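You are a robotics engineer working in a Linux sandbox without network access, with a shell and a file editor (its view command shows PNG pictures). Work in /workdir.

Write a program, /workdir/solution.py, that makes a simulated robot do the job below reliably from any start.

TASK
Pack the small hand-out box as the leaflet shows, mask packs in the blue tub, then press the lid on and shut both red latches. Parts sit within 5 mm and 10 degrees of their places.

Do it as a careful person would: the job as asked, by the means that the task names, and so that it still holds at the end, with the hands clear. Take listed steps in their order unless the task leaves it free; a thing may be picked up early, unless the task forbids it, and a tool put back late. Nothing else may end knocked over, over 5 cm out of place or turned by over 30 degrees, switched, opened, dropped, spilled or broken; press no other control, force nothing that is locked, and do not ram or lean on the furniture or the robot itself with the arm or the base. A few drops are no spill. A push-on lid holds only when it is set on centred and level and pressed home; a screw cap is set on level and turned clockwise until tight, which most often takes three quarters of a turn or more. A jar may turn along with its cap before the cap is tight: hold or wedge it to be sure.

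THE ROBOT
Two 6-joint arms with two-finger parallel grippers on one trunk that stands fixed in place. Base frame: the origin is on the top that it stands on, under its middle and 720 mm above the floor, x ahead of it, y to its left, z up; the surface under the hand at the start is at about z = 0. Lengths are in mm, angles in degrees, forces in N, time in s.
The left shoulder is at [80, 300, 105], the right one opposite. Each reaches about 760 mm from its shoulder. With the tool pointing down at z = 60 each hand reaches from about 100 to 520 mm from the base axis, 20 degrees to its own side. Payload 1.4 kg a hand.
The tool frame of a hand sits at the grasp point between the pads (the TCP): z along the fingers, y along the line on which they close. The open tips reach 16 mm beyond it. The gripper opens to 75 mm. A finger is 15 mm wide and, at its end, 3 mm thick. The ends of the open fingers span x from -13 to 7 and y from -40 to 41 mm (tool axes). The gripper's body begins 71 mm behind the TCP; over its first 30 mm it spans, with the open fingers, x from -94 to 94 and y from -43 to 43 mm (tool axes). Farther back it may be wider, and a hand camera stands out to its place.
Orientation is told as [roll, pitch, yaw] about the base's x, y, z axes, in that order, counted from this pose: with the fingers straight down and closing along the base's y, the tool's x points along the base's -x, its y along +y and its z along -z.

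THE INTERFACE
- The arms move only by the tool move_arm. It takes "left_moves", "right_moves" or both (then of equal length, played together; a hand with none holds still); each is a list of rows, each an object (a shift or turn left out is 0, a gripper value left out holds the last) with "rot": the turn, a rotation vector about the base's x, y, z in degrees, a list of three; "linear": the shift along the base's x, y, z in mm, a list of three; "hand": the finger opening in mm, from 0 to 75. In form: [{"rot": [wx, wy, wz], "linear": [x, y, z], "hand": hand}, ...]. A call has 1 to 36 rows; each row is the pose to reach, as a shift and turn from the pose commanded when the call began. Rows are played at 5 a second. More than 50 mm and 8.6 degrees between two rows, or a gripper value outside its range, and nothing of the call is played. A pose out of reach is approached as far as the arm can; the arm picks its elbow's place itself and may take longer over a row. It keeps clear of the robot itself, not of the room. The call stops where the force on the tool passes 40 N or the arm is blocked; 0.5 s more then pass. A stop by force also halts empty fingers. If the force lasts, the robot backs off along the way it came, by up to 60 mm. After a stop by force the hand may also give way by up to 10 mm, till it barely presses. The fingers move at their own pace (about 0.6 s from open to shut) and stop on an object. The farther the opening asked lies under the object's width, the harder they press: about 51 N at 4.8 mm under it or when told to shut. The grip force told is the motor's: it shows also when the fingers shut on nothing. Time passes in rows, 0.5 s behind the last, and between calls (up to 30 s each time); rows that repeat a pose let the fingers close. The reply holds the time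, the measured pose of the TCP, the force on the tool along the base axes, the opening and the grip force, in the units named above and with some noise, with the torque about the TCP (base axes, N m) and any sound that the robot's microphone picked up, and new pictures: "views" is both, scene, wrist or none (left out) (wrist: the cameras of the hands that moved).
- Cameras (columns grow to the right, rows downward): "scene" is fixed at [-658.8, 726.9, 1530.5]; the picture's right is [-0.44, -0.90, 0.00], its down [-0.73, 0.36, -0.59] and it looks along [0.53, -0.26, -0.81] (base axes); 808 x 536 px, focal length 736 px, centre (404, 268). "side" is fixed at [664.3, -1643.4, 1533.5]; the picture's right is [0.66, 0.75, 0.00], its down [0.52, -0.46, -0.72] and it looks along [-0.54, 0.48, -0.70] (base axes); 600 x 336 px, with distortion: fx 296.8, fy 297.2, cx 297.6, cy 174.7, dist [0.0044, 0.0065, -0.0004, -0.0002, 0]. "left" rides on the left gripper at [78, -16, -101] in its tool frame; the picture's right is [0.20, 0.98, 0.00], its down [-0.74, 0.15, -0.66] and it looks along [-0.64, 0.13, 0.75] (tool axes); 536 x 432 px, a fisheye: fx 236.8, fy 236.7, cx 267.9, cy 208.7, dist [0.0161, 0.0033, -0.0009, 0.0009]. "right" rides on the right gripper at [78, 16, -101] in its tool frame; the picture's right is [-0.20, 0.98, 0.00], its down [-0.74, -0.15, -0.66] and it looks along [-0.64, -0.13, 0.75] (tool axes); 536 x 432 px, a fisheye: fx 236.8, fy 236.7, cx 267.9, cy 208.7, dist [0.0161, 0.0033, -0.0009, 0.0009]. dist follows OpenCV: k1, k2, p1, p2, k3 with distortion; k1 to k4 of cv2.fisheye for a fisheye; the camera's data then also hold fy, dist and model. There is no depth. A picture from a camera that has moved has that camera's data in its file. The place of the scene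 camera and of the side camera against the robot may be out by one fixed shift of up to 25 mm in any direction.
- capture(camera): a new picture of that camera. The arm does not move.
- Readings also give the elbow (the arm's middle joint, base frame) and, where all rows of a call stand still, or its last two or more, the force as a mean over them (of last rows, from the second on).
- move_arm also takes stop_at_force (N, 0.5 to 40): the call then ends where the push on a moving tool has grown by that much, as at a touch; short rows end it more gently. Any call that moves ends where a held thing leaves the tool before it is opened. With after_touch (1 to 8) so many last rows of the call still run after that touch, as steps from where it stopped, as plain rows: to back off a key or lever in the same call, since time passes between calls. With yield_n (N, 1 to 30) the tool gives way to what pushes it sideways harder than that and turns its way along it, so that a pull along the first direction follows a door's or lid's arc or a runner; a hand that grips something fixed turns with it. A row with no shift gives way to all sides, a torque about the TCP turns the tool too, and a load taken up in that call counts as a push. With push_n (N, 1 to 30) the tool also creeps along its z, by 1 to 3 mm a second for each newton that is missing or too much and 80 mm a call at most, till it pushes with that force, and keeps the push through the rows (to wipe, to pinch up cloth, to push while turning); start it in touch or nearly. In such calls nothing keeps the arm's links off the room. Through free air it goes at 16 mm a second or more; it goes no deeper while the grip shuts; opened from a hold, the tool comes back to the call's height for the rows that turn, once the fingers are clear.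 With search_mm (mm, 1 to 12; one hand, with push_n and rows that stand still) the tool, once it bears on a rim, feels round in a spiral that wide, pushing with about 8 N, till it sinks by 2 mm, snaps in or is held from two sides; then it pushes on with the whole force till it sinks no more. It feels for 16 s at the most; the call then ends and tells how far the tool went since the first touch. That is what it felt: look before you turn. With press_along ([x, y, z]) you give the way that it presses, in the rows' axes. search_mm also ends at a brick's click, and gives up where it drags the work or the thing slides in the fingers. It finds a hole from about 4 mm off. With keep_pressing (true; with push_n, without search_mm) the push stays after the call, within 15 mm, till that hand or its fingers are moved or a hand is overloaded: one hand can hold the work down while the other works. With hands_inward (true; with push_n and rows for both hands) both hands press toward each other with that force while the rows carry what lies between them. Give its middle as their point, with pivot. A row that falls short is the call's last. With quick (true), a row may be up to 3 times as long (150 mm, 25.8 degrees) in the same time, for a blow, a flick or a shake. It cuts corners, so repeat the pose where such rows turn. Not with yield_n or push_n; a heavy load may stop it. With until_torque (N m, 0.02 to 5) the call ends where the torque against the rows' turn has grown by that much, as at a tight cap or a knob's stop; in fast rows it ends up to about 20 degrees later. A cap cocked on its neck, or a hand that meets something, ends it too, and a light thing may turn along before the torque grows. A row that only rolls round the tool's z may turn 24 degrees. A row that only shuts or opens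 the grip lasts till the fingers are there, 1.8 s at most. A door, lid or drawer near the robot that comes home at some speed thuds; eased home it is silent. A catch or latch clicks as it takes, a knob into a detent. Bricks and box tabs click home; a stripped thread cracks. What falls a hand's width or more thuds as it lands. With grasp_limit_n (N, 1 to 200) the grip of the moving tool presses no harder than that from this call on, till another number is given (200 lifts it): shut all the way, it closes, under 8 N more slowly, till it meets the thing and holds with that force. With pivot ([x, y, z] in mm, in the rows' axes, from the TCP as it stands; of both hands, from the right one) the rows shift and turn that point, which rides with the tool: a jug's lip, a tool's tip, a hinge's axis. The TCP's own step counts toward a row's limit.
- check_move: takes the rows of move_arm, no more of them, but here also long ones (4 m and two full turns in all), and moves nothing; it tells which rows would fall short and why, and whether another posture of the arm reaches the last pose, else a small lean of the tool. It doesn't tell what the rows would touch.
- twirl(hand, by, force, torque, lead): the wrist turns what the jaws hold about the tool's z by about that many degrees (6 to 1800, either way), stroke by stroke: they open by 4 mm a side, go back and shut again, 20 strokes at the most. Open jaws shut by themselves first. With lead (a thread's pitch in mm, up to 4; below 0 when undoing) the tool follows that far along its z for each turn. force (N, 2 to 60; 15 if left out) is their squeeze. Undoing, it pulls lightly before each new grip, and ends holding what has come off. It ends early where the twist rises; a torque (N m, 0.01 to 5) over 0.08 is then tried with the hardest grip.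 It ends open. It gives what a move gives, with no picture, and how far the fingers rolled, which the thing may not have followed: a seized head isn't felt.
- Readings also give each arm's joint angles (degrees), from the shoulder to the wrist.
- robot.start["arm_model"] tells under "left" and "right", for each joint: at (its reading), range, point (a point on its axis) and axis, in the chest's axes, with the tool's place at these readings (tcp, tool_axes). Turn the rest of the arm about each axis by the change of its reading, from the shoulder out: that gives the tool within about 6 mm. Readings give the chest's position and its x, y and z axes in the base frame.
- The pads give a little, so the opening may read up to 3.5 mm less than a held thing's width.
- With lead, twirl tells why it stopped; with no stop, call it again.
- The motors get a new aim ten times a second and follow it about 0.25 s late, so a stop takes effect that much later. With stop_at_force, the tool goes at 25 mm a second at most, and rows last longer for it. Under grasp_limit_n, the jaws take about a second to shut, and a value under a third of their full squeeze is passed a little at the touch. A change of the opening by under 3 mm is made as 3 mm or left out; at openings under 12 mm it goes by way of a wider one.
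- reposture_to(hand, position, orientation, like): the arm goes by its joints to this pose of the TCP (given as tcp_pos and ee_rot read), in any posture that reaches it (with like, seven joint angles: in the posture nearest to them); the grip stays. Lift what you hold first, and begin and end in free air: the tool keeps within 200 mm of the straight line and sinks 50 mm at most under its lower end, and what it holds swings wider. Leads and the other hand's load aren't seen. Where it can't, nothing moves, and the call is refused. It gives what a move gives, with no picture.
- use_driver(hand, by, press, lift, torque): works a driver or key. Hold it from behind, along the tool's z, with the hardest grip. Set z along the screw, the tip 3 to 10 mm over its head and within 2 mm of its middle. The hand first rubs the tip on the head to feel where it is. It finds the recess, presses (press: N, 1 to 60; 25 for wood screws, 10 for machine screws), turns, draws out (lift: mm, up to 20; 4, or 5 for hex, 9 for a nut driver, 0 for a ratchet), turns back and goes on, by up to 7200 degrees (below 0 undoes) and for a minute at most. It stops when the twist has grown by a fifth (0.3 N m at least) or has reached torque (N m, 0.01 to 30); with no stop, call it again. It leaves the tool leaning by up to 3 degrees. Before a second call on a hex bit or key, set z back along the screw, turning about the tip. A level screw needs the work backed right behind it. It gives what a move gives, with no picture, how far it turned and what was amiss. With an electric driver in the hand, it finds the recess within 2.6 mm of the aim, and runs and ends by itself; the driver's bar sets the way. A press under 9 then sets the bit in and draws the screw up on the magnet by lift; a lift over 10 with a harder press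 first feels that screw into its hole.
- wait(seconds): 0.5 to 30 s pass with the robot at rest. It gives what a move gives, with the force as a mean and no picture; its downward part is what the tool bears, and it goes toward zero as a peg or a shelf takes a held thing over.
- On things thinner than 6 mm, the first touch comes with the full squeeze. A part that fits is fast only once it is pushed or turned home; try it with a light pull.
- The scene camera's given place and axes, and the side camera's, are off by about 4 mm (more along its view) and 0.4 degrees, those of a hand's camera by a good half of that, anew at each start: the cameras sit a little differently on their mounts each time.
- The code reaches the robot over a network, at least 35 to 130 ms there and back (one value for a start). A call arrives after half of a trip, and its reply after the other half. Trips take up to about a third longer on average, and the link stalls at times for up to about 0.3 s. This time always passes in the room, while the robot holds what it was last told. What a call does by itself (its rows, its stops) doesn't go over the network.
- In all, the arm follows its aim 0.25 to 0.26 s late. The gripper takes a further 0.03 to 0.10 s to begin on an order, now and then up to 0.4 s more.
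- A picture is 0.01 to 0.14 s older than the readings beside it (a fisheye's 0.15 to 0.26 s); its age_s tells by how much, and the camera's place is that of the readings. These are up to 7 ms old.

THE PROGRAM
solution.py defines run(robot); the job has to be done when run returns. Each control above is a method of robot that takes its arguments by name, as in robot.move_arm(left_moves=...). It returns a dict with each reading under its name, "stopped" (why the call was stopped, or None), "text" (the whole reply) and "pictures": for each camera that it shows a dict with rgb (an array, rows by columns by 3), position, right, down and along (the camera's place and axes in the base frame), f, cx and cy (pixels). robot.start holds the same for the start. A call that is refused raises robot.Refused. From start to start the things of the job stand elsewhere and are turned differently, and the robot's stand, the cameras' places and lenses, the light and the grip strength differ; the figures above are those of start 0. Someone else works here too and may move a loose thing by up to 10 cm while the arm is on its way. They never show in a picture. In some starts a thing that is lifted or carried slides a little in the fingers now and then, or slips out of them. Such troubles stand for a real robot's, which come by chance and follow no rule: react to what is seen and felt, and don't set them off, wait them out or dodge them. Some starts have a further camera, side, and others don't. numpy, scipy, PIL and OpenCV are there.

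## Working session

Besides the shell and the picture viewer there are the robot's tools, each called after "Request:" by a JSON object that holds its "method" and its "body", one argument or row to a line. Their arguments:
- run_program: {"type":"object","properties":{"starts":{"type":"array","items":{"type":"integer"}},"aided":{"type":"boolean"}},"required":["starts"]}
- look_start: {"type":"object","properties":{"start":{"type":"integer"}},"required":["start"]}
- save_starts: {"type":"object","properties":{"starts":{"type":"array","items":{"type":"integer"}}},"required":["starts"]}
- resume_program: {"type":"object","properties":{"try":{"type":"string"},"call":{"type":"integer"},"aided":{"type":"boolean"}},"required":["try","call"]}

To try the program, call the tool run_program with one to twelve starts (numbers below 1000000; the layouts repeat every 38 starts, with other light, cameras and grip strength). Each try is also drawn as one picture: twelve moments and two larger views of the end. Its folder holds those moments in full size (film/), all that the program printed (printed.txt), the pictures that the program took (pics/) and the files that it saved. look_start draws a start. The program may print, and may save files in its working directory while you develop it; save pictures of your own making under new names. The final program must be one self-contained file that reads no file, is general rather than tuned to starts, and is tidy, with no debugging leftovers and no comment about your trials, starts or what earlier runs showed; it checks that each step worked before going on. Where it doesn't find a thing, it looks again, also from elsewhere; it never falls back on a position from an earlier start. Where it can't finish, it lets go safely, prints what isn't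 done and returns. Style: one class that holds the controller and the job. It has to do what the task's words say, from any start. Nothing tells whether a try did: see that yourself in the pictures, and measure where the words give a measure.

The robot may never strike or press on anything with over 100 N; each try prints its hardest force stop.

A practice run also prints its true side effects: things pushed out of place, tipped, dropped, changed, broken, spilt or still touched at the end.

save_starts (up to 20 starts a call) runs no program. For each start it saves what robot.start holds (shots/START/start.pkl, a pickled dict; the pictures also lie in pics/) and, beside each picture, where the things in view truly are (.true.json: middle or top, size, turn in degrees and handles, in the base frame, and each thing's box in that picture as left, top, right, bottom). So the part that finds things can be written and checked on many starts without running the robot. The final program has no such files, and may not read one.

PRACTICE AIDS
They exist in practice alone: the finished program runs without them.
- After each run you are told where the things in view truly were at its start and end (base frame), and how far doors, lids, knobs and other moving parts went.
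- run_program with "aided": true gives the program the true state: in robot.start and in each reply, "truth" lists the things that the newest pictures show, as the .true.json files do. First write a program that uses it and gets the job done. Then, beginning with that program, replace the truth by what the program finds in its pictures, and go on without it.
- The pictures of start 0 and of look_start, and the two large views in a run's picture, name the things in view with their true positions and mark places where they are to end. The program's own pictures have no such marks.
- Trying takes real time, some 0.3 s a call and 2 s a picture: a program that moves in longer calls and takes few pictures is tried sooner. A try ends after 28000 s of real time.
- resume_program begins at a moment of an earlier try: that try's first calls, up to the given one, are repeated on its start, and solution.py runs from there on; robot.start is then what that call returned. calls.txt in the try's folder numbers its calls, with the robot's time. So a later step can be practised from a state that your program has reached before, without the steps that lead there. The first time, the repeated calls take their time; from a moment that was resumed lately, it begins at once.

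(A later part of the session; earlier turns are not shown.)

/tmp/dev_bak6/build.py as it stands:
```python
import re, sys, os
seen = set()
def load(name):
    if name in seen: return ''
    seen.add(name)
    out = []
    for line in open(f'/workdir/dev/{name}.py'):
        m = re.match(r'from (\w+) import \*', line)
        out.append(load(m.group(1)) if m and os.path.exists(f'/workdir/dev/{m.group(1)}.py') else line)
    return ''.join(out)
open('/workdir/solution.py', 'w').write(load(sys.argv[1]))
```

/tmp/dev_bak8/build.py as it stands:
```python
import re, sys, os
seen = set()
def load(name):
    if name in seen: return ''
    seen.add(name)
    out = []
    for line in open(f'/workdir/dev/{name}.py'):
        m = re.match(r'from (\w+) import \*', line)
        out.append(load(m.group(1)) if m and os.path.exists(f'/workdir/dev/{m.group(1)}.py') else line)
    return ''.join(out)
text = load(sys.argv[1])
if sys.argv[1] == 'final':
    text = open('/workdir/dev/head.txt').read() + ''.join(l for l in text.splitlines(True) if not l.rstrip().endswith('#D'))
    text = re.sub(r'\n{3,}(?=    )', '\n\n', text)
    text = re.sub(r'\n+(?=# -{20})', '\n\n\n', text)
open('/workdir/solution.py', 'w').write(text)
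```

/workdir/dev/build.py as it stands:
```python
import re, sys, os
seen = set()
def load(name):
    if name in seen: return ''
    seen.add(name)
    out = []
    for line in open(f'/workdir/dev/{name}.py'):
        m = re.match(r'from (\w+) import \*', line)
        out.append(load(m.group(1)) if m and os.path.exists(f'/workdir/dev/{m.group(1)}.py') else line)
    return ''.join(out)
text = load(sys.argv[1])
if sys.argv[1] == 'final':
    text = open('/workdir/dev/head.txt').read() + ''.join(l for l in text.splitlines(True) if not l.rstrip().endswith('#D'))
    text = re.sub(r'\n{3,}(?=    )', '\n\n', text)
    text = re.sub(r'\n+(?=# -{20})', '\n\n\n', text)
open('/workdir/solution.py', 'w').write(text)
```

```bash
cd /workdir; sed -n 1400,1655p solution.py; cat dev/devrun.py
```

```text
        """A hand, and three poses from which its camera has a free view of a point, from near by and from different sides."""
        found = []
        for hand, Ts in STATIONS.items():
            eyes = Ts @ self.mount[hand]
            rays = at - eyes[:, :3, 3]
            right, down, along = np.einsum('nij,ni->jn', eyes[:, :3, :3], rays)
            aside, below = np.degrees(np.arctan2((right, down), along))
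            hidden = np.any([behind(at, eyes[:, :3, 3], T, solids, 0).any(1) for solids, T in self.standing() + [SHOULDERS]], 0)
            cost = (self.visit_costs(hand, Ts, Room([LAYER]), 0, 0) + 8 * ramp(-SIDE[hand] * Ts[:, 1, 3], 40, 160) + 5 * hidden
                    + (norm(rays) / 170) ** 2 + (aside / 28) ** 2 + ((below + 24) / 14) ** 2)
            total, views = 0, []
            for _ in range(3):
                k = np.argmin(cost)
                total, views = total + cost[k], views + [Ts[k]]
                cost = cost + 8 * ramp(unit(rays) @ unit(rays[k]), 0.72, 0.95)
            found.append((total, hand, views))
        return min(found, key=lambda f: f[0])[1:]

    def in_box(self, thing):
        box = self.kit()[0]
        return np.all(np.abs(apply(inv(box.T), thing.middle()))[:2] < box.bounds[1, :2])

    def opening(self, thing, grip, lean):
        """How wide the fingers go to take a thing; less wide in the crowded box."""
        return grip.opening(lean, RELEASE + 0.5 if self.in_box(thing) and thing.middle()[2] < 55 else OPEN)

    def options(self, hand, kind, grips, places, room, use, width, straight, lean=0):
        """The cost of a visit for each of the places, the grips in use and the like turns."""
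        S = turns(kind)
        cost = np.full((len(places), len(grips), len(S)), np.inf)
        if len(use):
            Ts = np.array(places)[:, None, None] @ S[None, None] @ np.array([grips[g].leaned(lean) for g in use])[None, :, None]
            cost[:, use] = self.visit_costs(hand, Ts, room, width, straight) + (grips is not GRIPS[kind]) * 30 * Ts[..., 2, 1] ** 2
        return cost

    def tipping(self, thing, grip, lean):
        """For each like turn, what it costs that a thing has to tip to meet the pads of a leaning hand."""
        tipped = raised(thing.T @ turns(thing.kind) @ grip.leaned(lean) @ inv(grip.G), 3)
        cramped = Room(self.standing(thing)).clearance(tipped, thing_points(thing, np.eye(4))) < 0
        return (lean / 14) ** 2 + cramped * (thing.kind in PACKS) * abs(lean) / 4

    def takes(self, hand, thing, grips, leans, use=None):
        """For each of the grips: the cost of taking a thing where it is, with the best turn and lean."""
        kind, use = thing.kind, range(len(grips)) if use is None else use
        room = Room(self.standing(thing) + [(thing.solids if kind == 'tub' else thing.clear_solids, thing.T)])
        cost = np.stack([self.options(hand, kind, grips, [thing.T], room, use, self.opening(thing, grips[0], lean), 25, lean)[0]
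                         + self.tipping(thing, grips[0], lean) for lean in leans], 1)
        lean, turn = np.unravel_index(cost.reshape(len(grips), -1).argmin(1), cost.shape[1:])
        tries = thing.tries[hand]
        wary = tries * (1.5 + 2 * np.random.default_rng(tries).random(len(grips)))
        return cost.min((1, 2)) + wary + [g.cost for g in grips], turns(kind)[turn], np.array(leans)[lean]

    def puts(self, hand, thing, places, use=None, straight=None):
        """For each place and grip: the cost of putting a thing there with the best turn, and that turn."""
        grips = GRIPS[thing.kind]
        cost = self.options(hand, thing.kind, grips, places, Room(self.standing(thing)), range(len(grips)) if use is None else use,
                            grips[0].thickness + 2 * RELEASE, ENTRY[thing.kind] if straight is None else straight)
        return cost.min(2), turns(thing.kind)[cost.argmin(2)]

    def pick_up(self, thing):
        """The cheapest way to get a thing into a hand, wherever it is to go then."""
        sets, leans = (HOLDS.get(thing.kind, []), (0, -9, 9)) if thing.fallen() else ([GRIPS[thing.kind]], LEANS[thing.kind])
        found = []
        for hand in SIDE:
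            for grips in sets:
                take, starts, lean = self.takes(hand, thing, grips, leans)
                found += [Carry(take[g], hand, thing, grips[g], lean[g], starts[g]) for g in np.argsort(take)[:8] if take[g] < np.inf]
        for carry in found if thing.fallen() else []:
            carry.cost += self.handover(thing, carry.hand, inv(carry.grip.G), carry.grip.thickness).cost / 2
        return cheapest(found)

    def handover(self, thing, giver, held, thickness):
        """Where in the air the other hand can best take by its top a thing that lies as held in the giver's, and how."""
        taker, kind, room = other(giver), thing.kind, Room([LAYER])
        attitudes = Rotation.from_euler('yxz', np.mgrid[-90:91:30, -90:91:30, 0:360:20].reshape(3, -1).T, degrees=True).as_matrix()
        poses = np.array([pose((x, y, 180), R) for x in (250, 320, 390) for y in (-60, 0, 60) for R in attitudes]) @ pose(-MIDDLE[kind])

        def visits(hand, tools, width):
            Ts = tools[:, None] @ np.array([np.eye(4), pose((0, 0, -80))])
            inward = (tools[:, 1, 3] - 170 * tools[:, 1, 2] - 44 * tools[:, 1, 0]) * -SIDE[hand]
            return self.visit_costs(hand, Ts, room, width, 0).max(1) + ramp(inward, -100, 60) * 4

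        cost = visits(giver, poses @ inv(held), 75) + 2 * (1 - poses[:, 2, 2])
        cost += thing.tries[taker] * 2 * np.random.default_rng(thing.tries[taker]).random(len(cost))
        poses, cost = poses[np.argsort(cost)[:1500]], np.sort(cost)[:1500]
        theirs, found = hand_points(min(thickness + 14, 75)), []
        for grip in [grip for grip in GRIPS[kind] if grip.tilt in (-14, 0, 14)]:
            for S in turns(kind)[::3 if kind == 'bottle' else 1]:
                mine = hand_points(grip.opening(0))
                apart = np.min(norm(apply(held @ S @ grip.G, mine[:, :3])[:, None] - theirs[:, :3]) - mine[:, 3:] - theirs[:, 3])
                if apart > 10:
                    total = cost + visits(taker, poses @ S @ grip.G, 40) + grip.cost + 30 / (apart - 5)
                    found.append(Carry(total.min(), taker, None, grip, 0, S, poses[np.argmin(total)]))
        return cheapest(found)

    def direct(self, things, places):
        """The cheapest way to carry one of the things to one of the places."""
        kind, found = things[0].kind, []
        for hand in SIDE:
            put, ends = self.puts(hand, things[0], places)
            for thing in things:
                take, starts, leans = self.takes(hand, thing, GRIPS[kind], LEANS[kind], np.flatnonzero(np.isfinite(put).any(0)))
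                p, g = np.unravel_index(np.argmin(put + take), put.shape)
                found.append(Carry(put[p, g] + take[g], hand, thing, GRIPS[kind][g], leans[g], starts[g], places[p], ends[p, g]))
        return cheapest(found)

    def free(self, thing, Ts):
        """Which of the poses leave room on the table all round a thing."""
        points = thing_points(thing, np.eye(4))
        points = np.vstack([points, points * (0.5, 0.5, 1, 1)])
        others = [(t.solids + [t.bounds], raised(t.T, 150)) for t in self.things if not t.holder and t is not thing]
        return Room(others + [SHOULDERS]).clearance(raised(Ts, 20), points, 20) - self.wall_depth(Ts, points) > 14

    def spots(self, thing):
        """Poses where a thing can be stood for a new grip: on the table and, for the tub, on the empty rack."""
        yaws = {'bottle': [0], 'tub': range(0, 180, 20), 'lid': range(0, 180, 20)}.get(thing.kind, range(0, 180, 30))
        spots = np.array([flat(x, self.wall - y, a) for x in range(130, 540, 40) for y in range(200, 1300, 40) for a in yaws])
        spots = spots[leaflet_depth(spots, thing_points(thing, np.eye(4))) == 0]
        spots = spots[self.free(thing, spots)]
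        box = self.all('box')[0]
        spots = spots[np.argsort(norm(spots[:, :2, 3] - box.T[:2, 3]) + 0.3 * norm(spots[:, :2, 3] - thing.T[:2, 3]))][:600]
        spots = list(spots[np.random.default_rng(0).permutation(len(spots))[:150]])
        if thing.kind == 'tub' and not any(t.packed for t in self.things):
            spots += [box.T @ flat(14, 0, a, 28.2) for a in (70, 80, 90, 100, 110)]
        return spots

    def aside(self, hand, thing, tool):
        """A pose in which to put a carried thing down on the table near by: upright if it is held by its top."""
        held, rest = thing.T, np.eye(4)
        if not thing.grip.by_top:
            rest = laid(thing.kind, pose(R=DOWN) @ pose(-thing.middle()) @ held)
        thing.T = tool @ held
        spots = np.array([spot @ S @ rest for spot in self.spots(thing) if spot[2, 3] == 0 for S in turns(thing.kind)])
        thing.T = held
        cost = self.visit_costs(hand, spots @ inv(held), Room(self.standing()), thing.grip.opening(0), 15) + 9 * ~self.free(thing, spots)
        return spots[np.argmin(cost + norm(spots[:, :2, 3] - tool[:2, 3]) / 150)]

    def drags(self, thing):
        """Poses to which a thing can be slid toward the arms."""
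        ends = []
        for d in [(x, y, 0, 0, 0, a) for x in range(-280, -20, 50) for y in range(-150, 151, 50) for a in range(-60, 61, 20)]:
            way = np.array([nudge(thing.T, np.multiply(d, f)) for f in (0.3, 0.65, 1)])
            ends.append(way)
        ends = np.array(ends)
        return list(ends[self.free(thing, ends.reshape(-1, 4, 4)).reshape(-1, 3).all(1), 2])

    def onward(self, thing, spots, places):
        """What it would cost to carry a thing on from each of the spots."""
        kind, cost = thing.kind, 25 + norm(np.array(spots)[:, :2, 3] - places[0][:2, 3]) / 30
        for hand in SIDE:
            put = self.puts(hand, thing, places)[0].min(0) + [g.cost for g in GRIPS[kind]]
            use = [g for g in np.argsort(put)[:14] if put[g] < np.inf]
            take = self.options(hand, kind, GRIPS[kind], spots, Room(self.standing(thing)), use, GRIPS[kind][0].opening(0), 25).min(2)
            cost = np.minimum(cost, (take + put).min(1))
        return cost

    def relay(self, thing, places):
        """The cheapest first trip of a way over a free spot."""
        kind, spots, found = thing.kind, self.spots(thing), []
        onward = self.onward(thing, spots, places) if spots else None
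        for hand in SIDE if spots else []:
            take, starts, leans = self.takes(hand, thing, GRIPS[kind], LEANS[kind])
            put, ends = self.puts(hand, thing, spots, [g for g in np.argsort(take)[:24] if take[g] < np.inf], 15)
            total = put + take + onward[:, None]
            p, g = np.unravel_index(np.argmin(total), total.shape)
            found.append(Carry(total[p, g], hand, thing, GRIPS[kind][g], leans[g], starts[g], spots[p], ends[p, g]))
        return cheapest(found)

    def draw_near(self, thing, places):
        """The cheapest way to draw a thing nearer over the table."""
        ends = np.array(self.drags(thing))
        if not len(ends):
            return Carry()
        return self.slide(thing, ends, self.onward(thing, ends, places) + np.array([norm(gap(T, thing.T)) for T in ends]) / 100)

    def slide(self, thing, ends, onward):
        """The cheapest way to slide a thing to one of the ends, each with its onward cost."""
        kind, found = thing.kind, []
        for hand in SIDE:
            take, starts, leans = self.takes(hand, thing, GRIPS[kind], DRAG_LEANS)
            for g in [g for g in np.argsort(take)[:6] if take[g] < np.inf]:
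                tools = ends @ starts[g] @ GRIPS[kind][g].leaned(leans[g])
                total = self.visit_costs(hand, tools, Room(self.standing(thing)), 35, 20) + onward + take[g] / 2
                p = np.argmin(total)
                found.append(Carry(total[p], hand, thing, GRIPS[kind][g], leans[g], starts[g], ends[p], starts[g], drag=True))
        return cheapest(found)

    def choose(self, things, places):
        """The next trip that brings one of the things to one of the places, or nearer to it. What has fallen over is
        only picked up, and so is a thing that stands in the way of one that can't be got at."""
        standing = sorted([t for t in things if not t.fallen()], key=lambda t: norm(t.T[:2, 3] - places[0][:2, 3]))
        best, detour = self.direct(standing, places) if standing else Carry(), Carry()
        for thing in standing if best.cost > 11 else []:
            if detour.cost > 20:
                detour = cheapest([detour, self.relay(thing, places)] + [self.draw_near(thing, places) for _ in range(thing.kind == 'lid')])
        best = detour if detour.cost + 3 < best.cost else best
        if best.cost == np.inf:
            best = cheapest([self.pick_up(thing) for thing in things if thing.fallen()])
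        if best.cost == np.inf:
            near = [t for t in self.things if t not in self.kit() + things and any(
                norm(t.middle() - thing.middle()) < norm(t.bounds[1] - MIDDLE[t.kind]) + 90 for thing in things)]
            best = cheapest([self.pick_up(thing) for thing in near])
        return best

    def latching(self, hinge):
        """What it costs to shut a latch, with the hand and its attitudes to swing the latch up and to press it home."""
        found = []
        for hand in SIDE:
            swing, press = [self.visit_costs(hand, hinge @ np.array([poses for _, poses in ways]), Room([]), 0, 12).max(1)
                            + [cost for cost, _ in ways] for ways in (SWINGS, PRESSES)]
            R, pressings = SWINGS[np.argmin(swing)][1][0][:3, :3], np.array([poses[0][:3, :3] for _, poses in PRESSES])
            press += norm(vec(R.T @ pressings)) / 150
            found.append((swing.min() + press.min(), hand, R, pressings[np.argmin(press)]))
        return min(found, key=lambda plan: plan[0])

    def slides(self, lid, moves, latches):
        """Where the closed box gets to by those of the moves that keep it as clear of the fixtures and the leaflet as it is.
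        The latches reach out so far from its middle."""
        parts = [rounded(150, 107, 14, -70, 6)] + [np.c_[np.full(8, x), np.linspace(-35, 35, 8), np.full(8, -34)] for x in (-latches, latches)]
        points = np.pad(np.vstack(parts) + (0, 0, 20), ((0, 0), (0, 1)))
        ways = np.array([[nudge(lid.T, np.multiply(move, share)) for share in np.linspace(0, 1, 7)] for move in moves])
        Ts = ways.reshape(-1, 4, 4)
        clear = (Room([]).clearance(Ts, points) - leaflet_depth(Ts, points)).reshape(len(ways), -1)
        return ways[clear.min(1) > min(clear[0, 0], 8) - 1, -1]

    def make_room(self, lid, latches):
        """The way to slide and turn the closed box, if one of the latches is hard to get at where it stands."""
        def cost(T):
            return sum(self.latching(T @ turn @ HINGE)[0] for turn in latches)

        if cost(lid.T) < 4.2 * len(latches):
            return None
        ends = self.slides(lid, [(x, y, 0, 0, 0, a) for x in (0, 25) for y in (-30, 0, 30) for a in range(-60, 61, 15)], 193)
        carry = self.slide(lid, ends, np.array([cost(T) + norm(gap(T, lid.T)) / 50 for T in ends]))
        return carry if carry.cost < cost(lid.T) else None

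    def bring_home(self, lid, home):
        """The way to slide the closed box back to where it stood."""
        moves = [gap(home, lid.T) + (x, 0, 0, 0, 0, a) for x in (0, 16) for a in (-10, 0, 10)]
        ends = self.slides(lid, [np.zeros(6)] + [np.multiply(move, share) for move in moves for share in (0.5, 1)], 178)
        return self.slide(lid, ends, np.array([norm(gap(T, home)) / 4 for T in ends]))


# ---------------------------------------------------------------- the job

ORDER = ('tub', 'mask', 'wipes', 'bottle', 'lid')
# Where each kind belongs: what takes it, and its places there.
PLACES = {'tub': ('box', [flat(-79, 0, 0, 4)]), 'mask': ('tub', [flat(0, y, 0, 3) for y in SLOTS]),
          'wipes': ('box', [flat(33.3, y, 0, 4) for y in SLOTS]), 'bottle': ('box', [flat(103.2, y, 0, 4) for y in SLOTS]),
          'lid': ('box', [flat(0, 0, 0, SEAT)])}
SQUEEZE = {'tub': 25, 'mask': 20, 'wipes': 32, 'bottle': 25, 'lid': 50}
# Where a thing that has caught on an edge is aimed in the next tries.
DODGES = [(0, 0, 0), (0, 0, 0), (2, 2, 0), (-2, -2, 0)]
# The joints' stiffness in N m per radian.
STIFFNESS = np.array([200, 300, 300, 10, 12, 7])
# Poses to look over the table from, as polar() takes them.
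from job import *
import pickle, json, os, traceback, time
np.set_printoptions(precision=1, suppress=True, linewidth=200)


def overlay(sc, shot, k=1.5):
    im = cv2.resize(shot.rgb, None, fx=k, fy=k, interpolation=cv2.INTER_CUBIC)
    e = sc.measure(shot, sc.things, 3)
    for z, c in zip(e['uv'], e['good']):
        cv2.circle(im, tuple(np.round(((z + .5) * k - .5) * 16).astype(int)), 11, (255, 0, 255) if c > 0.3 else (255, 255, 0), -1, cv2.LINE_AA, 4)
    return im


class Logged:
    def __init__(self, robot, steps):
        self.robot, self.start, self.Refused, self.calls, self.steps = robot, robot.start, robot.Refused, 0, steps
        self.job, self.began, self.minutes = None, time.time(), json.load(open('/workdir/dev/conf.json')).get('minutes', 26)
        self.drops = json.load(open('/workdir/dev/conf.json')).get('drops', {})
        os.makedirs('ck', exist_ok=True)
        os.makedirs('snap', exist_ok=True)
        os.makedirs('look', exist_ok=True)

    def __getattr__(self, name):
        def call(**kw):
            if time.time() - self.began > 60 * self.minutes:
                raise RuntimeError('out of time')
            self.inject(kw)
            r = getattr(self.robot, name)(**kw)
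            self.calls += 1
            slim = dict(r, pictures={c: {k: v for k, v in p.items() if k != 'rgb'} for c, p in r['pictures'].items()})
            with open('log.pkl', 'ab') as f:
                pickle.dump((self.calls, name, kw, slim), f)
            if r['pictures'] and self.job:
                pickle.dump(dump(dict(self.job.__dict__, robot=None, reply=None)), open('snap/%03d.pkl' % self.calls, 'wb'))
            sound = [l for l in r['text'].split('\n') if not l.startswith(('left', 'right', 'chest', 'head', 't:', 'stopped'))]
            if sound:
                self.write(self.calls, 'TEXT', sound)
            return r
        return call

    def inject(self, kw):
        load = self.job and self.job.load()
        moves = load and load.grip and kw.get(load.holder + '_moves')
        if not moves or len(moves) < 14 or 'stop_at_force' in kw or not self.drops.get(load.kind):
            return
        n, share = self.drops[load.kind][0]
        if sum(t.packed for t in self.job.all(load.kind)) < n or not load.grip.by_top:
            return
        self.drops[load.kind].pop(0)
        share = np.random.default_rng().random() if share is None else share
        r = int(share * (len(moves) - 7)) + 3
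        del moves[r + 4:]
        moves[r]['hand'], moves[r + 2]['hand'] = min(75, load.grip.thickness + 10.0), 0.0
        self.write(self.calls, 'SETBACK injected', load.kind, r)

    def write(self, *what):
        with open('notes.txt', 'a') as f:
            print(*what, file=f)

    def checkpoint(self, job):
        if self.calls > 20 and job.missing()[:1] == [json.load(open('/workdir/dev/conf.json')).get('stop')]:
            raise RuntimeError('stop')
        pickle.dump(dump(dict(job.__dict__, robot=None)), open('ck/%03d.pkl' % self.calls, 'wb'))

    def found(self, job, shots):
        t = job.scene.things[-1]
        truth = [(u['centre'], u['yaw'], u['tilt']) for u in job.reply.get('truth') or [] if norm(u['centre'] - t.middle()) < 25]
        self.write(self.calls, 'FOUND', t.kind, t.middle().round(1), t.T[2, :3].round(2).tolist(), round(heading(t.T)), truth)
        cv2.imwrite('look/f%03d.jpg' % self.calls, np.hstack([overlay(job.scene, s) for s in shots[:3]])[:, :, ::-1])

    def looked(self, job, shot):
        truth, sc = job.reply.get('truth') or [], job.scene
        box = [t for t in truth if 'box' in t['name']]
        held = job.held(shot.hand)
        if box and held and held.kind != 'lid' and job.all('box'):
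            B = job.all('box')[0].T
            Bt = flat(*box[0]['centre'][:2], heading(B) + wrap(box[0]['yaw'] - heading(B), 180))
            T = inv(B) @ sc.place(held, shot)
            mid = apply(T, (0, 0, {'tub': 22, 'bottle': 33}.get(held.kind, 28)))
            t = min(truth, key=lambda t: norm(apply(inv(Bt), t['centre']) - mid))
            self.write('      ERR', held.kind, (mid - apply(inv(Bt), t['centre'])).round(1), round(wrap(heading(B @ T) - t['yaw'], 180), 1), 'tilt', round(np.degrees(np.arccos(min(1, T[2, 2])))), t['tilt'], 'box', gap(B, Bt)[[0, 1, 5]].round(1), 'eye', unit(apply(inv(B), shot.T[:3, 3]) - mid).round(1))
        cv2.imwrite('look/%03d.jpg' % self.calls, overlay(job.scene, shot)[:, :, ::-1])


def dump(state):
    import io
    f = io.BytesIO()
    p = pickle.Pickler(f)
    p.persistent_id = lambda o: o.__name__ if isinstance(o, type) and globals().get(o.__name__) is o and o.__module__ == Packer.__module__ or isinstance(o, type) and o in (Thing, Planner, Grip, Carry, Shot) else None
    p.dump(state)
    return f.getvalue()


def load(path):
    import io
    u = pickle.Unpickler(io.BytesIO(pickle.load(open(path, 'rb'))))
    u.persistent_load = lambda name: globals()[name]
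    state = u.load()
    for t in state['scene'].things:
        t.tries = getattr(t, 'tries', dict.fromkeys(SIDE, 0))
        t.marks, t.solids, t.clear_solids, t.bounds = MARKS[t.kind], SOLIDS[t.kind], CLEAR_SOLIDS.get(t.kind, []), BOUNDS[t.kind]
    state.setdefault('astray', False)
    state.setdefault('hindrances', 0)
    state['scene'].wall = getattr(state['scene'], 'wall', 900)
    if isinstance(state['last_seen'], dict): state['last_seen'] = next(iter(state['last_seen'].values()), None)
    for t in state['scene'].things:
        if t.grip and not hasattr(t.grip, 'up'): t.grip.up, t.grip.by_top = UP, True
    if isinstance(state['parked'], set): state['parked'] = dict.fromkeys(state['parked'], False)
    if len(state['scene'].things) > 1: state['home'] = None
    return state


def begin(robot, cls=None):
    conf = json.load(open('/workdir/dev/conf.json'))
    robot = Logged(robot, conf.get('steps', 60))
    global ORDER
    ORDER = conf.get('order', ORDER)
    SQUEEZE.update(conf.get('squeeze', {}))
    job = (cls or Packer).__new__(cls or Packer)
    if robot.start['t'] > 0.5:
        path = '/workdir/runs/%s/ck/%03d.pkl' % tuple(conf['resume'])
        job.__dict__.update(load(path if os.path.exists(path) else path.replace('/ck/', '/snap/')), robot=robot, reply=robot.start)
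        robot.calls = conf['resume'][1]
    else:
        job.__init__(robot)
    robot.job = job
    return job


def run(robot):
    try:
        begin(robot).run()
    except Exception as e:
        print('stop' if str(e) == 'stop' else traceback.format_exc())
```

```bash
cd /workdir; cp solution.py dev/solution_039.txt; cd dev; python3 build.py devrun; cat nt.sh
```

```text
#!/bin/bash
# brief notes of a run
grep -E "rests|====|SLID|SLIP|ASIDE|NOT SEEN|lid at|latch|swung|heard|stop|LOST|SETBACK|FOUND${2}" /workdir/runs/$1/notes.txt | grep -v -E "changed by as much|stops so far" | cut -c1-150
```

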